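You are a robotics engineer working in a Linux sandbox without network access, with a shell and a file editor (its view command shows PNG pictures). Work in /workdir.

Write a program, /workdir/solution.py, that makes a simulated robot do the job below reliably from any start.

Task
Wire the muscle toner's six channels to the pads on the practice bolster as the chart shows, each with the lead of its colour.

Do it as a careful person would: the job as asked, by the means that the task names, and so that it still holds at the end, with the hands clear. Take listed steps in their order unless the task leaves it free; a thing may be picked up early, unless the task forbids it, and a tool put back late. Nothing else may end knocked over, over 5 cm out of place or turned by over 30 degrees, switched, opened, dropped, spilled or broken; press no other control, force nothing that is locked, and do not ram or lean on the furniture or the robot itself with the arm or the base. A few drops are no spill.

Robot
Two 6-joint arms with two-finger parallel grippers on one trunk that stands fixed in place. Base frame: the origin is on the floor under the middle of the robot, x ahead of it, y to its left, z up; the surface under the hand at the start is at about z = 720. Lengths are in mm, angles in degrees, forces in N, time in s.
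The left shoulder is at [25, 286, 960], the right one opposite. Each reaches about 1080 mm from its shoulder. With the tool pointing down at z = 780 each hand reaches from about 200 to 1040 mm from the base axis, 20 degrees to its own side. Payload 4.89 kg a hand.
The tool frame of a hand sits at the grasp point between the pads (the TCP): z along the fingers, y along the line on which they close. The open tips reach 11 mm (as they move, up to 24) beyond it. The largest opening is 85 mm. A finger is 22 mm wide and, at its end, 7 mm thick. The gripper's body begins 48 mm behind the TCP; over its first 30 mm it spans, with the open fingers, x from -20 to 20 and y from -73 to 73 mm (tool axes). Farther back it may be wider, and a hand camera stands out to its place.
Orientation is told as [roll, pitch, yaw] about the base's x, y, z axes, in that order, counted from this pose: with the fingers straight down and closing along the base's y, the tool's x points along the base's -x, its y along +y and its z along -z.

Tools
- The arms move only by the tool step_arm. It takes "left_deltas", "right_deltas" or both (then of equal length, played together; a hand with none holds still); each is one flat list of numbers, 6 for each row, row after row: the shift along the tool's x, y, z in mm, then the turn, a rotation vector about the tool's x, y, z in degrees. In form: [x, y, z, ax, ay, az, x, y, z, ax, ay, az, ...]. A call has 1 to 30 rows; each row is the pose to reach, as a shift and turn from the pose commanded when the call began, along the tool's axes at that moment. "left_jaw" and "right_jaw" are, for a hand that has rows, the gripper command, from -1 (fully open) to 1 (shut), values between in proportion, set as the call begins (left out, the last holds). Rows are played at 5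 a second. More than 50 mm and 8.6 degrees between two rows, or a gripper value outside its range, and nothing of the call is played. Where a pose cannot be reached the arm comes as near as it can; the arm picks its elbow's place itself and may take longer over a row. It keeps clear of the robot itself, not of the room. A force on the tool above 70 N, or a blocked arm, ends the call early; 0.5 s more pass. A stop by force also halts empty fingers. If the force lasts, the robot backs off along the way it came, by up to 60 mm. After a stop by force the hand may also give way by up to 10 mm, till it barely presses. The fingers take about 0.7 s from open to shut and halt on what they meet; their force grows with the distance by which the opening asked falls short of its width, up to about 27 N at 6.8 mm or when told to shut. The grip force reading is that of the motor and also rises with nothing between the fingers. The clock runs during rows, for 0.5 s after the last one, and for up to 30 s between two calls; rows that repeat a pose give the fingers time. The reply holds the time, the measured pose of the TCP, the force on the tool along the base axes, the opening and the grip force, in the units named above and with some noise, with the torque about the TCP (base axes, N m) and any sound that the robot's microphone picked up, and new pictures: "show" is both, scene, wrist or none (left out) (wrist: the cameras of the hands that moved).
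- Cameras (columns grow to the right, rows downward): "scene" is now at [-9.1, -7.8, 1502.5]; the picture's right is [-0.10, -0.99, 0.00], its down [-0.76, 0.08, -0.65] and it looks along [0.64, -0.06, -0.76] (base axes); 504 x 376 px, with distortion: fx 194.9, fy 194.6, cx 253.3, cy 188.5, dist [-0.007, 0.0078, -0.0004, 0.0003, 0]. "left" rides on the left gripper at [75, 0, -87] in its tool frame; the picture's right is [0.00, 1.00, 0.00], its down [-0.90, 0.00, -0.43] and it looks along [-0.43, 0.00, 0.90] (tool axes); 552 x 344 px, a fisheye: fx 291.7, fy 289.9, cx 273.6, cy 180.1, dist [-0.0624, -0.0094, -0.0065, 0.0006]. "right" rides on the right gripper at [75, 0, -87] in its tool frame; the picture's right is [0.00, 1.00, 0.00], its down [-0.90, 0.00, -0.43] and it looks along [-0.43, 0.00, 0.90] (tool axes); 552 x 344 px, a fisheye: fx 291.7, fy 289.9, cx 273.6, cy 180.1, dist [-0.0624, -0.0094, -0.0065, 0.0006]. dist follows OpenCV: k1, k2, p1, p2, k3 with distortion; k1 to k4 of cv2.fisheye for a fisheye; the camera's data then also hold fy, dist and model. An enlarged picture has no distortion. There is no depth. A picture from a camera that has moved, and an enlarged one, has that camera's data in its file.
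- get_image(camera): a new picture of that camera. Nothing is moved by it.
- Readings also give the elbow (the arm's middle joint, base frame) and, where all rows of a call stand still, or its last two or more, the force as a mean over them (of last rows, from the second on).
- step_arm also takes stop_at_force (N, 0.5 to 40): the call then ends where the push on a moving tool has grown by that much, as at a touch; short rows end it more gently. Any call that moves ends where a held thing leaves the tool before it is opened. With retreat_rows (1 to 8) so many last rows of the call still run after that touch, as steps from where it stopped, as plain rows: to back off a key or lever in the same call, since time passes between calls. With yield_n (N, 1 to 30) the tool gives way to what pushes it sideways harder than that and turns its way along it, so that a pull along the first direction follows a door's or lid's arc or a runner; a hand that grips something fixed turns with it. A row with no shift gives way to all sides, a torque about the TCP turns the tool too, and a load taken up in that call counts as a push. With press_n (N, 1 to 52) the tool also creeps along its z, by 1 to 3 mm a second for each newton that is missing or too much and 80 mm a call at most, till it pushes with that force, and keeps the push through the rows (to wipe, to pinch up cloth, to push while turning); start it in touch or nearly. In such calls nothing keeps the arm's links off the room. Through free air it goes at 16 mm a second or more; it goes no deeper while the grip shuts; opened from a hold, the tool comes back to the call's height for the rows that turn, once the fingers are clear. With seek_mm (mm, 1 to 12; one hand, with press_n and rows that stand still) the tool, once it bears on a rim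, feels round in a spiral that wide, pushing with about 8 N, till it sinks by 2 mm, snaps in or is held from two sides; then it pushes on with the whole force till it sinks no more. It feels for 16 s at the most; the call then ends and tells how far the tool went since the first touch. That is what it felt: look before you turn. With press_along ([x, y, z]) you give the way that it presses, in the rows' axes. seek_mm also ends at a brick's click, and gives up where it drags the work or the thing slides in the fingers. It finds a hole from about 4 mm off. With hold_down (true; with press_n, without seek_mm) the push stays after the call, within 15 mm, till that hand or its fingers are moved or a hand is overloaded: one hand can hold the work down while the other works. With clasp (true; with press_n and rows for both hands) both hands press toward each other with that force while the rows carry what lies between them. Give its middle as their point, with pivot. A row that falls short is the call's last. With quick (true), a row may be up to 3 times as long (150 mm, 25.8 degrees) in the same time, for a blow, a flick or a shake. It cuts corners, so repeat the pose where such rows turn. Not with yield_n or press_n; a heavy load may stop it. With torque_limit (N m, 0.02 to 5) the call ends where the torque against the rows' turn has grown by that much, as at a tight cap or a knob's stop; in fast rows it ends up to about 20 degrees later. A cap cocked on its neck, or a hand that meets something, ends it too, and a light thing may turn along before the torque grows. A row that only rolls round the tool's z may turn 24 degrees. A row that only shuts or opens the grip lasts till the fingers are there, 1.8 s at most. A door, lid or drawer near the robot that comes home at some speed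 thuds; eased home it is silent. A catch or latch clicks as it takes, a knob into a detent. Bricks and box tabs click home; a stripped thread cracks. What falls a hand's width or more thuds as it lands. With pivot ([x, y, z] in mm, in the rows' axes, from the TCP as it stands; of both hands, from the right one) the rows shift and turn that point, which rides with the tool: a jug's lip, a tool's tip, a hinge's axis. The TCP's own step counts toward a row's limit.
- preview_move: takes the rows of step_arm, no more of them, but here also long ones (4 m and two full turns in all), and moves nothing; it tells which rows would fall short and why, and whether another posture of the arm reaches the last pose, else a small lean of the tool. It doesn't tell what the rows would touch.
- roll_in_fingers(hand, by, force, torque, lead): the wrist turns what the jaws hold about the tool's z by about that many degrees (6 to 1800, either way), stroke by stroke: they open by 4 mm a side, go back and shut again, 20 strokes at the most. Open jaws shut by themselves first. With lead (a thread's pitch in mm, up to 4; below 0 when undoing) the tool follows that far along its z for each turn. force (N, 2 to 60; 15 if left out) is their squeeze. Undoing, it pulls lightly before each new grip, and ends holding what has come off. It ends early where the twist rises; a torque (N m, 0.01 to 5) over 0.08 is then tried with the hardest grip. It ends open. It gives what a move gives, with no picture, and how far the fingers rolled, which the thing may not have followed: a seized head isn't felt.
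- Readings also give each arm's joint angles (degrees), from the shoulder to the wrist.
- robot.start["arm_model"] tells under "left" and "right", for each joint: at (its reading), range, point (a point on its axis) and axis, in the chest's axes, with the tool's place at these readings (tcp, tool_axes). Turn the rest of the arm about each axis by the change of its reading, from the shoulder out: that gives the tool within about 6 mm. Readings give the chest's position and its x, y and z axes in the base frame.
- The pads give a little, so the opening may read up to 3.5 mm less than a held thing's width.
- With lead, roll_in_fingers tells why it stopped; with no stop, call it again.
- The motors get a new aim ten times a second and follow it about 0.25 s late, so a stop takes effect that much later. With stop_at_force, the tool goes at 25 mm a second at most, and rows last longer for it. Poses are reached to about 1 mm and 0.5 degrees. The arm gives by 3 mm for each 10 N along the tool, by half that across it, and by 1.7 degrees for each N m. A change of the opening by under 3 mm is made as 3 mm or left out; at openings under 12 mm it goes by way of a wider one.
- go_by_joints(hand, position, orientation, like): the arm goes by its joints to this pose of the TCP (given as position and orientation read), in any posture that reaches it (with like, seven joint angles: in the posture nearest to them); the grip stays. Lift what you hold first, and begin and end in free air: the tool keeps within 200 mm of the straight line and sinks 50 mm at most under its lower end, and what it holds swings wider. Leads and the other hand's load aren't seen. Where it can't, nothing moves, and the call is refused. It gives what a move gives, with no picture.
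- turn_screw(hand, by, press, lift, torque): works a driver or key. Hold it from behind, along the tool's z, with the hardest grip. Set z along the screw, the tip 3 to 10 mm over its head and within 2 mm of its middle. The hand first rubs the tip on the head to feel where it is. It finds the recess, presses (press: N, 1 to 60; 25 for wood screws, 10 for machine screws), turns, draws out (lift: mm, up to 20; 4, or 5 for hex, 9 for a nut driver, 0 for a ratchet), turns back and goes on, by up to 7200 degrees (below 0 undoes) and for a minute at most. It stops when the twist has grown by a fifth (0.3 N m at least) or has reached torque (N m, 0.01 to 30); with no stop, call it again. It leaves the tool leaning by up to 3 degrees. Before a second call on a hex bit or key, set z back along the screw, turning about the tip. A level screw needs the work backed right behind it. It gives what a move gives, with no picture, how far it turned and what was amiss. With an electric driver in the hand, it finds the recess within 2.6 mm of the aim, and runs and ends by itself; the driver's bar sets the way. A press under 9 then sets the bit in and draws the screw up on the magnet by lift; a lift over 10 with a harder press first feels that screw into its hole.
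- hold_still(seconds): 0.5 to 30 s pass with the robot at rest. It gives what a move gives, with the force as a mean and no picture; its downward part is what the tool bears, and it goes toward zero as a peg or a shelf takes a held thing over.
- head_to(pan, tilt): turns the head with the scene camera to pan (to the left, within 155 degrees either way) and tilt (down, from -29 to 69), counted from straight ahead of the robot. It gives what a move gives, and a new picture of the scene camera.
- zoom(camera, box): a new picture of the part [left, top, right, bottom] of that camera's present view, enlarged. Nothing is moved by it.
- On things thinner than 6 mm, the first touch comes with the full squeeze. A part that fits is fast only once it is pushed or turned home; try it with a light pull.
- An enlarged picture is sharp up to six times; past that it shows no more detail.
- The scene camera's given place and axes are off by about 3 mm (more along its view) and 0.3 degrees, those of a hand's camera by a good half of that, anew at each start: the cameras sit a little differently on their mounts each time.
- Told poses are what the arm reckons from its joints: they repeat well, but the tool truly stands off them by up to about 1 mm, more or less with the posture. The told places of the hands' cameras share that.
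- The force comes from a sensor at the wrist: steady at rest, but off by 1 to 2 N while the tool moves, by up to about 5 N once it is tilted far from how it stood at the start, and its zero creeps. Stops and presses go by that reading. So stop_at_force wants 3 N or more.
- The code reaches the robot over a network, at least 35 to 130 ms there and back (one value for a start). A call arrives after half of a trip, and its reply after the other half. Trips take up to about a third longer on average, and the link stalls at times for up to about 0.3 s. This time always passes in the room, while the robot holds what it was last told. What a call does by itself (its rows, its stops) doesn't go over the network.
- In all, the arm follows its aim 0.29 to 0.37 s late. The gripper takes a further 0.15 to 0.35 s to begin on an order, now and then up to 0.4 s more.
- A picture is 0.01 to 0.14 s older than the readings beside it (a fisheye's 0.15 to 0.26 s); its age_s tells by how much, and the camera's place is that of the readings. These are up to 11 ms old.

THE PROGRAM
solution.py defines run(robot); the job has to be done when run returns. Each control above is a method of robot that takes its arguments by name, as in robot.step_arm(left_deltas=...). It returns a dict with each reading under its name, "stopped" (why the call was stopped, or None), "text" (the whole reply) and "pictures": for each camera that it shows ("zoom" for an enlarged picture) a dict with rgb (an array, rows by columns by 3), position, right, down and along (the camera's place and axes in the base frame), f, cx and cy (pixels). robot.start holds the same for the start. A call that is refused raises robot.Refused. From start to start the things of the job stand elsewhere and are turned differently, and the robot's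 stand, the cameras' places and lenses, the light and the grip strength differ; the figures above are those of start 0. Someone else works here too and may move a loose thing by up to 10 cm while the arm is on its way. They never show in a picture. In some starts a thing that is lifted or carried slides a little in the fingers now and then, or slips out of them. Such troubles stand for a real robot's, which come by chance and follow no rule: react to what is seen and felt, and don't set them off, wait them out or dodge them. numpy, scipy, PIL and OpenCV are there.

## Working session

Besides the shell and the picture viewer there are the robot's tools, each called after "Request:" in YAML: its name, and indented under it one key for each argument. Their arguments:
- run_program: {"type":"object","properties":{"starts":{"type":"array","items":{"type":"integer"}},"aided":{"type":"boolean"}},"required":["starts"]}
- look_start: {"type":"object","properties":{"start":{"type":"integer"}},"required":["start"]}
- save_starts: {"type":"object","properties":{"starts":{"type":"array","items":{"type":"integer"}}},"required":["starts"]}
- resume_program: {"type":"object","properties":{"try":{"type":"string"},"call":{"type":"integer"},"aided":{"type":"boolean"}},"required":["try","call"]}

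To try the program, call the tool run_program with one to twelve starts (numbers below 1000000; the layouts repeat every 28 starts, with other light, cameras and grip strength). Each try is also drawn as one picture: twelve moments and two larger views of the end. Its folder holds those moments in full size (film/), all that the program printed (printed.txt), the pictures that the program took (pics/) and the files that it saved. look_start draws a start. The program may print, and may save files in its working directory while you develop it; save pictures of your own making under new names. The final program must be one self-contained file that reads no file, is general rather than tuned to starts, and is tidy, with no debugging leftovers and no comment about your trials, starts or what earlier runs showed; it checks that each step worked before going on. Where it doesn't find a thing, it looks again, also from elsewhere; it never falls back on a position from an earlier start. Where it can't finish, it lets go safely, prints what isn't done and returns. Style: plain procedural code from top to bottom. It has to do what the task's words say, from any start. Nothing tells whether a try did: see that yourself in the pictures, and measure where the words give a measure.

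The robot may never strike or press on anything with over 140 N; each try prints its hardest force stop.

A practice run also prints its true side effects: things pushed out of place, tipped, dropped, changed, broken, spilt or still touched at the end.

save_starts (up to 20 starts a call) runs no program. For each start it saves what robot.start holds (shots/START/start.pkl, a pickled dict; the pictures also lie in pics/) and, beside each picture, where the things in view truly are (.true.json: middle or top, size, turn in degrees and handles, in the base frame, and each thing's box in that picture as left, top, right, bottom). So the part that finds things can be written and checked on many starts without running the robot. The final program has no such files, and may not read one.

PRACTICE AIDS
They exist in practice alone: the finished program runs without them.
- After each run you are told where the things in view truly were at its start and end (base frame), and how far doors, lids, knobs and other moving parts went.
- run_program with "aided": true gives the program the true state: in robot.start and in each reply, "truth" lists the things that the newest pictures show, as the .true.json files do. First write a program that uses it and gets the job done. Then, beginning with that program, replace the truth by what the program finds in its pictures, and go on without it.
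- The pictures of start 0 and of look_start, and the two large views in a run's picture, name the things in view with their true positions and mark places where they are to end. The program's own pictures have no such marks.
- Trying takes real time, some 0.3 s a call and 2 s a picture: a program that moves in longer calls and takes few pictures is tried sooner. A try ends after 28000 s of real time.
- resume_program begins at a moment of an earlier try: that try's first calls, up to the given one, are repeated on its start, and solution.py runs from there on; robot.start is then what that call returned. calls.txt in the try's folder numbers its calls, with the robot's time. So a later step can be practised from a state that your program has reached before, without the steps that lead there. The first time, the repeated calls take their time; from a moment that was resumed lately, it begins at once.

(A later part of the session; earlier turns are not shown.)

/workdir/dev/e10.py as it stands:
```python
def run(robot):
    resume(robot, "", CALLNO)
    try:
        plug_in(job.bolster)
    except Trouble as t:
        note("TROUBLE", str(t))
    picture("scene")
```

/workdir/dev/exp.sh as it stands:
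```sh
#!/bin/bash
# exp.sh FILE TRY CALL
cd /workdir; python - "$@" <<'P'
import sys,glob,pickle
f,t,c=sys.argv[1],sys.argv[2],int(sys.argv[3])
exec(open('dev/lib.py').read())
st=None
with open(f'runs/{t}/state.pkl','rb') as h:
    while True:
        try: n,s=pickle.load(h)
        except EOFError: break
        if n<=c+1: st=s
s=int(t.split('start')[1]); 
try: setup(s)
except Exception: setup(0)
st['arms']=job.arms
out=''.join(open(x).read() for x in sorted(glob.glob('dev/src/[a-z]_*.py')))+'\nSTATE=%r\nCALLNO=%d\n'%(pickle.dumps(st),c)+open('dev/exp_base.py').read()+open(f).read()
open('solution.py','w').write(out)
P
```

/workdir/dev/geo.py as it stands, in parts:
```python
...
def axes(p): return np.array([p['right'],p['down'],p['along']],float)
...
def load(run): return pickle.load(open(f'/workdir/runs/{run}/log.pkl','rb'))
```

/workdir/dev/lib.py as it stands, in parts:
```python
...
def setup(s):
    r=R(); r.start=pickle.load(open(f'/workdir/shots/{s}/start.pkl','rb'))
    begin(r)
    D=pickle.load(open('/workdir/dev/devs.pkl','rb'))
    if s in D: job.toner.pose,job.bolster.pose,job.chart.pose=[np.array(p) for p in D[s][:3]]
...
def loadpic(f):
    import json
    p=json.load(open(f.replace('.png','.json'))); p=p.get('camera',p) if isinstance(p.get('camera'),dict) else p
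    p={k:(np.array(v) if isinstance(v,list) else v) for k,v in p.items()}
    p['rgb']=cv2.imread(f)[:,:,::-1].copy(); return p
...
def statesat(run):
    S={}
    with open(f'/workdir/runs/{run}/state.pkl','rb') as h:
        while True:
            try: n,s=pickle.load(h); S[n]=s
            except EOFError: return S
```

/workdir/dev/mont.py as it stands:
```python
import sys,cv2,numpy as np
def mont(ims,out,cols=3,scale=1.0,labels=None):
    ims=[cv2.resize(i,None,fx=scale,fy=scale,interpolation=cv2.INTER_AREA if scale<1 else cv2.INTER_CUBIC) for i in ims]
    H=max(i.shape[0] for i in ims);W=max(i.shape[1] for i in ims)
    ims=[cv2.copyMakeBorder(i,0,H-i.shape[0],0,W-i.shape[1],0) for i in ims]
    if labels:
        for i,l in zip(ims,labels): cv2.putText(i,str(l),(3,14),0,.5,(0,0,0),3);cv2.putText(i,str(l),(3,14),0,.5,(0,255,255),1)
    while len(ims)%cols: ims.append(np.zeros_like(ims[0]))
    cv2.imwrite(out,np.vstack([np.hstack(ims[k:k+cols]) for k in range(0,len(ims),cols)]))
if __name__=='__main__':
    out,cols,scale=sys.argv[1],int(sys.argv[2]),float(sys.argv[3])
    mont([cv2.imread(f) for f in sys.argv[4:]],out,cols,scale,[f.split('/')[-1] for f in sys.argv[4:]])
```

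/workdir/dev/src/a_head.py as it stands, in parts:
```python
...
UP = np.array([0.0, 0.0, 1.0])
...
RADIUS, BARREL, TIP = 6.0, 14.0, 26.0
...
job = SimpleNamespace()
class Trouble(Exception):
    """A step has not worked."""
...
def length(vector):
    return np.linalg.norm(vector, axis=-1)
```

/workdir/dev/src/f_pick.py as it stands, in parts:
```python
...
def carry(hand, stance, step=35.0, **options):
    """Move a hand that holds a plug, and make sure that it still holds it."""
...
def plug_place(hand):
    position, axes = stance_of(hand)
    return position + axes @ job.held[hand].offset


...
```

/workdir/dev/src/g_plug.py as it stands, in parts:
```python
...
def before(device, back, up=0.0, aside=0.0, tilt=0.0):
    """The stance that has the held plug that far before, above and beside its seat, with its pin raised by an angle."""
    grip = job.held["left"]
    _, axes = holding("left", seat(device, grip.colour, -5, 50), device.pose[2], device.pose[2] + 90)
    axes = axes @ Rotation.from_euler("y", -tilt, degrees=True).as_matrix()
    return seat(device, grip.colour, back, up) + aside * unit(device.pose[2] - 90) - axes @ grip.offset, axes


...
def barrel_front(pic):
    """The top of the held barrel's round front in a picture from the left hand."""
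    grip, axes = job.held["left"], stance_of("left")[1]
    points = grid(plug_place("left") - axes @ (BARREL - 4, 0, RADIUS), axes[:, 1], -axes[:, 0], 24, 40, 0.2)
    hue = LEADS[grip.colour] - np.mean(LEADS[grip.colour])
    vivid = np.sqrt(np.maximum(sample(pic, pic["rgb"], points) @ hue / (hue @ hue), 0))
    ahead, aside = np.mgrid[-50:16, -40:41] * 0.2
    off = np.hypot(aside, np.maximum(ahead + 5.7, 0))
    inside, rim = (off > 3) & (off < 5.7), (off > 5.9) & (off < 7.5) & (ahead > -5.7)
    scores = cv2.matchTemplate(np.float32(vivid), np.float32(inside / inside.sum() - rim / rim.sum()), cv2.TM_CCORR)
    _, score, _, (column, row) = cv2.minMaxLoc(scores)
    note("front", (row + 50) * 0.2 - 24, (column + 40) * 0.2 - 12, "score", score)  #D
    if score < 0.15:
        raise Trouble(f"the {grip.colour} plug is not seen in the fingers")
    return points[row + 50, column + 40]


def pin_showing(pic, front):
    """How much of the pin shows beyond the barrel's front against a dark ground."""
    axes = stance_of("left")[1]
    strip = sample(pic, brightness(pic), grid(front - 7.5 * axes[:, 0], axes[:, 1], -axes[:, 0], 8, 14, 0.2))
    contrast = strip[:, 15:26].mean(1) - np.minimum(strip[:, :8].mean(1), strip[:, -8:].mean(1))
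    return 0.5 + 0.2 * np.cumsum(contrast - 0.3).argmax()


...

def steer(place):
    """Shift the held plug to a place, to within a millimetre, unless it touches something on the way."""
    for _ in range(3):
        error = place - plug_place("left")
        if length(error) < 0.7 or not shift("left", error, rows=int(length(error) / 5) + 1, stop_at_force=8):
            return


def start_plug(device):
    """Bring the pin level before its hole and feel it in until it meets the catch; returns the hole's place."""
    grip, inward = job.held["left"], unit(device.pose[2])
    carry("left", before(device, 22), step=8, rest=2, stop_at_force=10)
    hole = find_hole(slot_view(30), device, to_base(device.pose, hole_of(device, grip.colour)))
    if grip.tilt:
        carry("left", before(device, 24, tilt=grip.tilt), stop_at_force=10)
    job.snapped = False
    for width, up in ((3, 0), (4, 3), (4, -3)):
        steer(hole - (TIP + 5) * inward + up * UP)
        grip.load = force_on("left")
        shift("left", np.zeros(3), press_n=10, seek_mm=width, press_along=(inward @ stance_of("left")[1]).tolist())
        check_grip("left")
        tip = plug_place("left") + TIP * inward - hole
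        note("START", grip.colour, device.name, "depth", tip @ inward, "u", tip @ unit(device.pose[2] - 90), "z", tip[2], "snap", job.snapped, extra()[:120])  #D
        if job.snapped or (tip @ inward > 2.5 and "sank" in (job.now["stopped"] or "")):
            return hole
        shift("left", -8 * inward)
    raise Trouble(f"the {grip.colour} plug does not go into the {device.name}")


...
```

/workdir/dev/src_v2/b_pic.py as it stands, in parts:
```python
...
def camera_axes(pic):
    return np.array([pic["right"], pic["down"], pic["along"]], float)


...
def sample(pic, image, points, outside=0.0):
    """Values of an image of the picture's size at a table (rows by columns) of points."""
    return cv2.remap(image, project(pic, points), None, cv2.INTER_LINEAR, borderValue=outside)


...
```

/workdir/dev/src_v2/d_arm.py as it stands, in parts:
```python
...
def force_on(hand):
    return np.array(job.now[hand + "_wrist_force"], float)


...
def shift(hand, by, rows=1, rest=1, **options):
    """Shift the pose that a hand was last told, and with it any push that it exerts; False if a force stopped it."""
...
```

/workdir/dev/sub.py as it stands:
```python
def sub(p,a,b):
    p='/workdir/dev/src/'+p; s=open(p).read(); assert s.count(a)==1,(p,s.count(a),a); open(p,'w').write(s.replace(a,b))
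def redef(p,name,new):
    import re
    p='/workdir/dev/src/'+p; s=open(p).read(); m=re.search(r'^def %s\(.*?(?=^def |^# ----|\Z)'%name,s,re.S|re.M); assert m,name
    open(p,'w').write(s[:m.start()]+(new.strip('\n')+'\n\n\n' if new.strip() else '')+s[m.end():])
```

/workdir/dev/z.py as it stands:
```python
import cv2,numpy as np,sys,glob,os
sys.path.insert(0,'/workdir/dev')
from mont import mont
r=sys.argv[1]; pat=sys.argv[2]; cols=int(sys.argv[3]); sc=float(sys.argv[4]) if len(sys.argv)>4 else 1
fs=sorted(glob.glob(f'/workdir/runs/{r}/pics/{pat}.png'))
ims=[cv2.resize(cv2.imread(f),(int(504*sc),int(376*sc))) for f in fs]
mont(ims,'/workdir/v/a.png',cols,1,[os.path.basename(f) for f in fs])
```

```bash
cd /workdir; cut -c1-200 runs/031_start9/log.txt;  python dev/z.py 031_start9 '*zoom' 3 0.8
```

```text
627#335   move left [705.0, 172.0, 874.0] off [0.8, -0.2, 0.8] [0.0, 0.0, -41.0] F [-0.7, -1.0, -0.5] w 11.9 j7 -30.9 
627#336 refit bolster [731.4, 119.6, -40.5] by [0.2, -0.2, 0.2] score 0.45 0.45
630#337   move left [697.0, 179.0, 795.0] off [-0.2, 0.2, -0.9] [0.0, -0.0, -41.0] F [-0.8, -0.9, -0.6] w 11.9 j7 -31.3 
630#339 front 1.2 1.4 score 0.45
630#339 GRIP pin 0.5 tilt 32.0 offset [-1.2, 1.4, 6.9]
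634#340   move right [645.0, -94.0, 916.0] off [-0.4, 0.5, 0.6] [0.0, 60.0, -110.0] F [2.6, 2.7, 4.2] w 9.4 j7 125.4 
636#341   move right [678.0, -5.0, 826.0] off [0.6, -0.4, 0.3] [-0.0, 60.0, -111.0] F [3.1, 2.9, 4.6] w 9.4 j7 138.2 
637#342   shift right [-0.0, -0.0, -28.0] at [679.3, -5.2, 809.4] F [3.0, 3.1, 4.7] w 9.4 stopped in row 6 (right hand): the force on the tool changed by as much as was asked; the commanded pose now l
637#342 touch [1.2, -0.3, -1.1]
640#343   shift right [0.0, 0.0, 0.0] at [678.9, -6.7, 807.4] F [0.7, -1.3, 29.4] w 9.4 
642#344   shift right [0.0, 0.0, 0.0] at [678.5, -7.5, 806.6] F [0.7, -1.2, 50.1] w 9.4 
644#345   move left [717.0, 160.0, 782.0] off [0.3, 0.0, -0.1] [0.0, -0.0, -41.0] F [-0.2, -0.8, -0.9] w 11.9 j7 -30.1 
644#347 hole -0.4 0.2 contrast 0.73
647#348   move left [713.0, 164.0, 781.0] off [0.4, 0.1, 0.1] [-0.0, -32.0, -40.0] F [0.6, -1.4, -0.6] w 11.9 j7 -32.0 
648#349   shift left [5.4, -4.5, -0.1] at [717.2, 160.2, 780.1] F [-5.7, 1.7, 1.2] w 11.9 
649#350   shift left [1.6, -0.9, 0.6] at [717.2, 160.1, 780.3] F [-10.2, 5.4, 0.5] w 11.9 
650#351   shift left [1.6, -0.8, 0.4] at [717.3, 160.2, 780.3] F [-13.2, 5.6, 0.5] w 11.9 
654#352   shift left [0.0, 0.0, 0.0] at [724.6, 153.9, 781.9] F [-2.2, -0.9, -0.5] w 11.9 the left tool went since the first touch: [7.0, -6.2, 1.5] | stopped in row 2 (left hand): it sank and bears a
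654#352 START red bolster depth 3.02 u 0.28 z 1.32 snap 0.0 the left tool went since the first touch: [7.0, -6.2, 1.5] | stopped in row 2 (left hand): it sank and bears again, or i
655#353   shift left [2.1, -1.4, -0.2] at [724.7, 153.9, 781.9] F [-7.9, 2.4, 1.0] w 11.9 
656#354   shift left [2.0, -1.5, 0.1] at [725.0, 153.2, 782.2] F [-13.0, 6.5, 1.7] w 11.9 
657#355   shift left [2.0, -1.5, 0.2] at [726.6, 152.0, 782.2] F [-13.1, 8.3, 1.8] w 11.9 
658#356   shift left [2.1, -1.4, 0.2] at [726.7, 152.0, 782.2] F [-20.2, 12.1, 2.5] w 11.9 
659#357   shift left [1.9, -1.6, 0.3] at [726.8, 152.0, 782.3] F [-27.0, 17.7, 4.0] w 11.9 
660#358   shift left [1.9, -1.6, 0.5] at [729.4, 151.3, 783.5] F [-3.7, -1.0, 4.2] w 11.9 stopped in row 2 (left hand): the force on the tool passed its limit at 70 N (the readings are from after the 
661#359   shift left [2.0, -1.5, 0.6] at [729.4, 151.4, 783.8] F [-11.7, 5.4, 4.3] w 11.9 
662#360   shift left [2.0, -1.5, 0.6] at [729.7, 151.6, 784.3] F [-15.3, 7.5, 3.9] w 11.9 
664#361   shift left [1.9, -1.6, 0.5] at [731.4, 150.6, 784.5] F [-5.2, -0.7, 2.4] w 11.9 heard: snap | stopped in row 2 (left hand): the force on the tool passed its limit at 70 N (the readings are f
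664#361 HOME bolster -23.0 1.0 w 11.9 -13,-2,-1/3.0 -6,-1,0/3.1 0,-1,1/3.8 2,-2,1/5.7 10,-0,2/5.8 18,-0,4/5.9 -12,-1,4/8.3 -1,-1,4/8.2 3,-0,3/8.2 -10,-0,2/10.2
665#362   shift left [1.6, -1.3, 0.4] at [731.2, 150.8, 784.6] F [-6.3, 1.9, 0.8] w 11.9 
666#363   shift left [1.4, -0.7, 0.1] at [731.3, 150.9, 784.6] F [-12.9, 4.9, 2.1] w 11.9 
669#364   shift left [0.0, 0.0, 0.0] at [731.1, 151.2, 785.5] F [0.6, -1.6, -0.2] w 24.5 
670#365   shift left [-33.0, 28.8, 72.9] at [701.1, 177.6, 857.8] F [0.3, -1.6, -0.1] w 24.5 
671#366   shift right [0.0, 0.0, 45.0] at [680.0, -8.5, 852.9] F [3.1, 3.2, 4.3] w 9.4 
673#367   shift right [-34.3, -91.0, 86.3] at [645.8, -100.0, 939.2] F [3.1, 3.3, 4.4] w 9.4 
```

View /workdir/v/a.png

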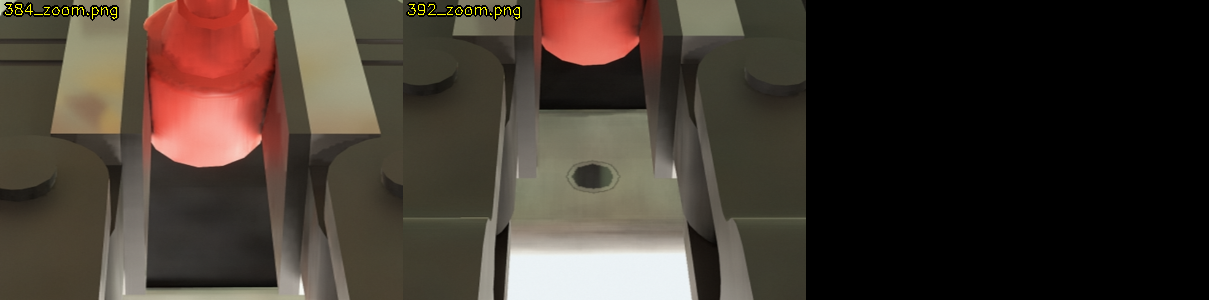

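```bash
cd /workdir; cat > /tmp/ed.py <<'E'
import sys; sys.path.insert(0,'/workdir/dev')
from sub import *
g='g_plug.py'
redef(g,'steer','''
def steer(place):
    """Shift the held plug to a place, to within a millimetre, unless it touches something on the way."""
    for _ in range(3):
        error = place - plug_place("left")
        if length(error) > 0.7 and length(force_on("left") - job.held["left"].load) < 4:
            shift("left", error, rows=int(length(error) / 5) + 1, stop_at_force=8)
''')
sub(g,'''    job.snapped = False
    for width, up in ((3, 0), (4, 3), (4, -3)):
        steer(hole - (TIP + 5) * inward + up * UP)
        grip.load = force_on("left")
''','''    job.snapped, grip.load = False, force_on("left")
    for width, up in ((3, 0), (4, 3), (4, -3)):
        steer(hole - (TIP + 8) * inward + up * UP)
''')
sub(g,'carry("left", before(device, 24, tilt=grip.tilt), stop_at_force=10)','carry("left", before(device, 26, tilt=grip.tilt), rest=2, stop_at_force=10)')
sub(g,'shift("left", -8 * inward)','shift("left", -11 * inward, rows=2, rest=2)')
E
python /tmp/ed.py; dev/exp.sh dev/e10.py 029_start10 302
```

```text
(no output)
```

Request:
resume_program:
  try: "029_start10"
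  call: 302

```text
start 10: the program ran to its end; ended at 577 s after 14 calls; force stops 0; side effects: bolster is still touched; toner yellow lead b is still touched; picture: runs/032_start10/film.png
truly, at the start (base frame, mm): red toner lead middle [706.0, -314.0, 722.0]; red toner plug middle [563.0, -173.0, 726.0], turned 58.0 degrees; red toner plug middle [602.0, -223.0, 726.0], turned 58.0 degrees; blue toner lead middle [656.0, -385.0, 722.0]; blue toner plug middle [527.0, -231.0, 726.0], turned 43.0 degrees; blue toner plug middle [552.0, -289.0, 726.0], turned 43.0 degrees; yellow toner lead middle [806.0, -276.0, 722.0]; yellow toner plug middle [657.0, -140.0, 726.0], turned 50.0 degrees; yellow toner plug middle [689.0, -195.0, 726.0], turned 50.0 degrees; green toner lead middle [545.0, -296.0, 722.0]; green toner plug middle [487.0, -105.0, 726.0], turned 17.0 degrees; green toner plug middle [484.0, -169.0, 726.0], turned 17.0 degrees; purple toner lead middle [747.0, -304.0, 722.0]; purple toner plug middle [612.0, -155.0, 726.0], turned 45.0 degrees; purple toner plug middle [639.0, -212.0, 726.0], turned 45.0 degrees; orange toner lead middle [687.0, -364.0, 722.0]
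truly, at the end (base frame, mm): red toner lead middle [554.0, 159.0, 718.0]; red toner plug middle [480.0, -32.0, 726.0], turned 167.0 degrees; red toner plug middle [503.0, 41.0, 726.0], turned 153.0 degrees; blue toner lead middle [656.0, -384.0, 722.0]; blue toner plug middle [527.0, -230.0, 726.0], turned 45.0 degrees; blue toner plug middle [554.0, -288.0, 726.0], turned 41.0 degrees; yellow toner lead middle [727.0, 245.0, 743.0]; yellow toner plug middle [961.0, 305.0, 756.0], turned -135.0 degrees; yellow toner plug middle [631.0, 45.0, 765.0], turned -141.0 degrees; green toner lead middle [753.0, 246.0, 733.0]; green toner plug middle [930.0, 275.0, 756.0], turned -135.0 degrees; green toner plug middle [744.0, 139.0, 775.0], turned -135.0 degrees; purple toner lead middle [679.0, 184.0, 745.0]; purple toner plug middle [899.0, 245.0, 756.0], turned -135.0 degrees; purple toner plug middle [613.0, 10.0, 775.0], turned -135.0 degrees; orange toner lead middle [687.0, -364.0, 722.0]
```

```bash
cd /workdir; grep -v 'shift\|move' runs/032_start10/log.txt | cut -c1-330;  python dev/z.py 032_start10 '*zoom' 3 0.8
```

```text
558#305 refit bolster [701.2, 78.2, -44.4] by [-0.2, 0.5, 0.5] score 0.48 0.48
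562#308 front -10.6 4.0 score 0.21
562#308 GRIP pin 0.5 tilt 32.0 offset [10.3, 4.0, 7.4]
568#311 touch [0.3, 0.1, -0.5]
577#315 TROUBLE the left hand was held up on its way
```

```bash
cd /workdir; cut -c1-170 runs/032_start10/log.txt; ls runs/032_start10/pics | tail -12; python - <<'E'
import cv2,glob,sys
sys.path.insert(0,'dev')
from mont import mont
fs=sorted(glob.glob('runs/032_start10/pics/*.png'))[-4:]
mont([cv2.resize(cv2.imread(f),(504,376)) for f in fs],'v/a.png',4,0.85,[f[-14:] for f in fs])
E
```

```text
558#304   move left [615.0, 67.0, 875.0] off [-0.0, -0.2, 0.3] [0.0, 0.0, -45.0] F [-0.3, 0.3, 0.0] w 11.9 j7 -24.1 
558#305 refit bolster [701.2, 78.2, -44.4] by [-0.2, 0.5, 0.5] score 0.48 0.48
562#306   move left [607.0, 74.0, 796.0] off [-0.4, 0.4, -0.7] [0.0, 0.0, -44.0] F [-0.6, -0.3, 0.2] w 11.9 j7 -24.1 
562#308 front -10.6 4.0 score 0.21
562#308 GRIP pin 0.5 tilt 32.0 offset [10.3, 4.0, 7.4]
565#309   move right [606.0, -131.0, 916.0] off [-0.0, 0.6, 0.9] [-0.0, 60.0, -111.0] F [-0.5, 1.9, 0.4] w 9.4 j7 120.0 
567#310   move right [640.0, -43.0, 826.0] off [0.3, 0.3, -0.1] [0.0, 60.0, -111.0] F [0.1, 1.9, -0.3] w 9.4 j7 135.1 
568#311   shift right [-0.0, -0.0, -28.0] at [640.5, -42.6, 810.0] F [-0.7, 2.0, 3.1] w 9.4 stopped in row 6 (right hand): the force on the tool changed by as much as was
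568#311 touch [0.3, 0.1, -0.5]
571#312   shift right [0.0, 0.0, 0.0] at [639.9, -44.6, 808.1] F [-1.4, -2.2, 29.9] w 9.4 
573#313   shift right [0.0, 0.0, 0.0] at [640.2, -45.4, 807.3] F [-4.2, -3.0, 50.0] w 9.4 
575#314   move left [632.0, 44.0, 783.0] off [-2.3, 2.6, 0.6] [0.0, 0.0, -44.0] F [-2.6, 2.1, 1.1] w 11.9 j7 -22.4 stopped in row 8 (left hand): the force on the tool cha
577#315 TROUBLE the left hand was held up on its way
347_left.json
347_left.png
349_left.json
349_left.png
350_zoom.json
350_zoom.png
359_scene.json
359_scene.png
```

View /workdir/v/a.png

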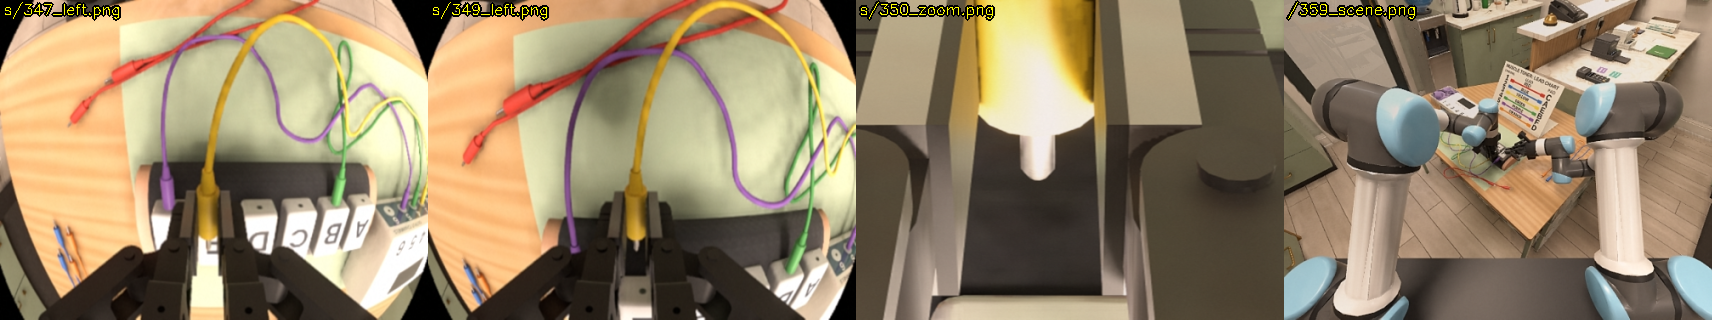

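```bash
cd /workdir; cat > /tmp/ed.py <<'E'
import sys; sys.path.insert(0,'/workdir/dev')
from sub import *
g='g_plug.py'
sub(g,'''    vivid = np.sqrt(np.maximum(sample(pic, pic["rgb"], points) @ hue / (hue @ hue), 0))
''','''    rgb = sample(pic, pic["rgb"], points)
    vivid = np.sqrt(np.clip(rgb @ hue / (hue @ hue), 0.8 * (rgb.max(2) > 240), 0.8))
''')
sub(g,'axes[:, 1], -axes[:, 0], 24, 40, 0.2)','axes[:, 1], -axes[:, 0], 22, 40, 0.2)')
sub(g,'(column + 40) * 0.2 - 12, "score"','(column + 40) * 0.2 - 11, "score"')
sub(g,'if score < 0.15:\n        raise Trouble(f"the {grip.colour} plug is not seen','if score < 0.22:\n        raise Trouble(f"the {grip.colour} plug is not seen')
E
python /tmp/ed.py; cat > dev/t_front.py <<'E'
exec(open('/workdir/dev/lib.py').read())
setup(1)
def tool_of(p):
    C=np.array([[0,1,0],[-0.90,0,-0.43],[-0.43,0,0.90]]); C/=length(C)[:,None]
    A=camera_axes(p).T@C
    return p['position']-A@[75,0,-87],A
notes=[]
note=lambda *a: notes.append(a)
rows=pickle.load(open('dev/tilt_rows.pkl','rb'))
out=[]
def one(f1,f2,grip):
    global stance_of
    p=loadpic(f1); z=loadpic(f2); t,A=tool_of(p); stance_of=lambda h:(t,A); job.held['left']=grip
    try: f=barrel_front(z); pin=pin_showing(z,f)
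    except Trouble: pin=-1
    n=notes[-1]; return '%.1f,%.1f,%.2f,p%.1f'%(n[1],n[2],n[4],pin)
print(one('runs/032_start10/pics/349_left.png','runs/032_start10/pics/350_zoom.png',SimpleNamespace(colour='yellow',offset=np.array([-5,0,19.5]))))
SS={}
for r in rows:
    if r['run'] not in SS: SS[r['run']]=statesat(r['run'])
    out.append(one(r['f1'],r['f2'],SS[r['run']][r['call']]['held']['left']).rsplit(',',1)[0])
print(' '.join(out))
E
python dev/t_front.py; dev/exp.sh dev/e10.py 029_start10 302
```

```text
-5.8,-2.0,0.33,p6.7
-2.2,-0.4,0.70 -1.4,0.0,0.49 -1.2,-0.4,0.55 -2.2,0.0,0.49 -1.8,-0.6,0.46 -1.6,-0.2,0.52 -2.8,-0.4,0.70 -2.2,-0.2,0.66 -2.4,-0.4,0.38 -2.2,-0.2,0.54 -2.2,0.2,0.45 -2.4,-0.2,0.48 -2.6,-0.4,0.67 -3.2,-0.2,0.65 -0.8,-0.8,0.40 -0.8,-0.8,0.52 -0.8,-0.8,0.42 -0.6,-0.8,0.48 -1.2,-0.8,0.66 -1.4,-0.6,0.67 0.4,-0.8,0.69 -1.2,-0.8,0.71 0.2,-0.8,0.52 0.0,-0.8,0.46 -0.6,-0.6,0.51 -1.0,-0.6,0.41 0.6,-0.2,0.73 -0.6,-0.2,0.68 0.2,-0.2,0.52 0.4,-0.2,0.57 1.0,-0.4,0.59 -0.2,-0.2,0.42 0.8,-0.2,0.54 0.2,-0.2,0.38 1.6,-0.2,0.43 0.2,-0.2,0.69 -0.6,-0.2,0.64 0.6,-0.2,0.60 0.0,-0.2,0.42 -1.4,0.4,0.58 -1.4,0.4,0.47 -1.8,0.4,0.48 -2.0,0.4,0.69 -1.8,0.4,0.64 -2.2,0.4,0.71 -1.4,0.4,0.47 -1.6,0.6,0.47 -2.6,0.4,0.64 -3.4,0.4,0.66 -1.6,0.4,0.49 -2.4,0.4,0.44 0.4,2.4,0.42 0.4,2.6,0.61 0.2,2.6,0.51 0.0,2.6,0.51 0.2,2.6,0.57 -0.8,2.6,0.52 0.8,2.4,0.45 0.8,2.4,0.54 0.0,2.4,0.52 -1.0,2.4,0.71 -0.6,2.4,0.73 -0.8,2.4,0.62 -1.4,2.6,0.66 -1.2,-2.2,0.53 -1.6,-2.2,0.63 -1.6,-2.2,0.65 -2.8,-2.2,0.65 -0.4,-2.0,0.50 -5.8,-2.0,0.41 0.0,-2.2,0.47 -0.2,-2.2,0.50 -1.8,-2.0,0.50 -1.4,-2.2,0.44 -0.2,-2.2,0.39 -1.8,-2.4,0.73
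```

```bash
cd /workdir; sed -i 's/-axes\[:, 0\], 22, 40, 0.2)/-axes[:, 0], 25, 40, 0.2)/; s/(column + 40) \* 0.2 - 11, "score"/(column + 40) * 0.2 - 12.5, "score"/' dev/src/g_plug.py; python - <<'E'
import sys; sys.path.insert(0,'/workdir/dev')
from sub import *
sub('g_plug.py','if score < 0.22:\n        raise Trouble(f"the {grip.colour} plug is not seen','if score < 0.18:\n        raise Trouble(f"the {grip.colour} plug is not seen')
E
python dev/t_front.py | head -1; dev/exp.sh dev/e10.py 029_start10 302
```

```text
-5.8,-1.9,0.33,p6.7
```

Request:
resume_program:
  try: "029_start10"
  call: 302

```text
start 10: the program ran to its end; ended at 594 s after 27 calls; force stops 0; side effects: none; picture: runs/033_start10/film.png
truly, at the start (base frame, mm): red toner lead middle [706.0, -314.0, 722.0]; red toner plug middle [563.0, -173.0, 726.0], turned 58.0 degrees; red toner plug middle [602.0, -223.0, 726.0], turned 58.0 degrees; blue toner lead middle [656.0, -385.0, 722.0]; blue toner plug middle [527.0, -231.0, 726.0], turned 43.0 degrees; blue toner plug middle [552.0, -289.0, 726.0], turned 43.0 degrees; yellow toner lead middle [806.0, -276.0, 722.0]; yellow toner plug middle [657.0, -140.0, 726.0], turned 50.0 degrees; yellow toner plug middle [689.0, -195.0, 726.0], turned 50.0 degrees; green toner lead middle [545.0, -296.0, 722.0]; green toner plug middle [487.0, -105.0, 726.0], turned 17.0 degrees; green toner plug middle [484.0, -169.0, 726.0], turned 17.0 degrees; purple toner lead middle [747.0, -304.0, 722.0]; purple toner plug middle [612.0, -155.0, 726.0], turned 45.0 degrees; purple toner plug middle [639.0, -212.0, 726.0], turned 45.0 degrees; orange toner lead middle [687.0, -364.0, 722.0]
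truly, at the end (base frame, mm): red toner lead middle [554.0, 159.0, 718.0]; red toner plug middle [480.0, -32.0, 726.0], turned 166.0 degrees; red toner plug middle [503.0, 41.0, 726.0], turned 153.0 degrees; blue toner lead middle [656.0, -384.0, 722.0]; blue toner plug middle [527.0, -230.0, 726.0], turned 45.0 degrees; blue toner plug middle [554.0, -288.0, 726.0], turned 41.0 degrees; yellow toner lead middle [729.0, 244.0, 744.0]; yellow toner plug middle [961.0, 305.0, 756.0], turned -135.0 degrees; yellow toner plug middle [646.0, 42.0, 776.0], turned -134.0 degrees; green toner lead middle [753.0, 246.0, 733.0]; green toner plug middle [930.0, 275.0, 756.0], turned -135.0 degrees; green toner plug middle [744.0, 139.0, 776.0], turned -135.0 degrees; purple toner lead middle [679.0, 184.0, 745.0]; purple toner plug middle [899.0, 245.0, 756.0], turned -135.0 degrees; purple toner plug middle [613.0, 10.0, 776.0], turned -135.0 degrees; orange toner lead middle [687.0, -364.0, 722.0]
```

```bash
cd /workdir; grep -v 'shift\|move' runs/033_start10/log.txt | cut -c1-330
```

```text
558#305 refit bolster [701.2, 78.4, -44.6] by [-0.2, 0.8, 0.3] score 0.48 0.48
562#308 front -4.6 -2.1 score 0.3
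562#308 GRIP pin 6.5 tilt 7.14 offset [0.2, -2.1, 17.7]
568#311 touch [0.2, -0.9, -0.7]
576#316 hole -1.0 -2.8 contrast 0.41
583#320 START yellow bolster depth 9.2 u -0.98 z 0.19 snap 0.0 the left tool went since the first touch: [3.9, -3.7, 0.1] | stopped in row 2 (left hand): it sank and bears again, or i
587#323 HOME bolster 69.0 1.0 w 11.9 2,0,0/9.2 11,1,2/9.3 12,1,3/10.5 12,1,1/12.7
```

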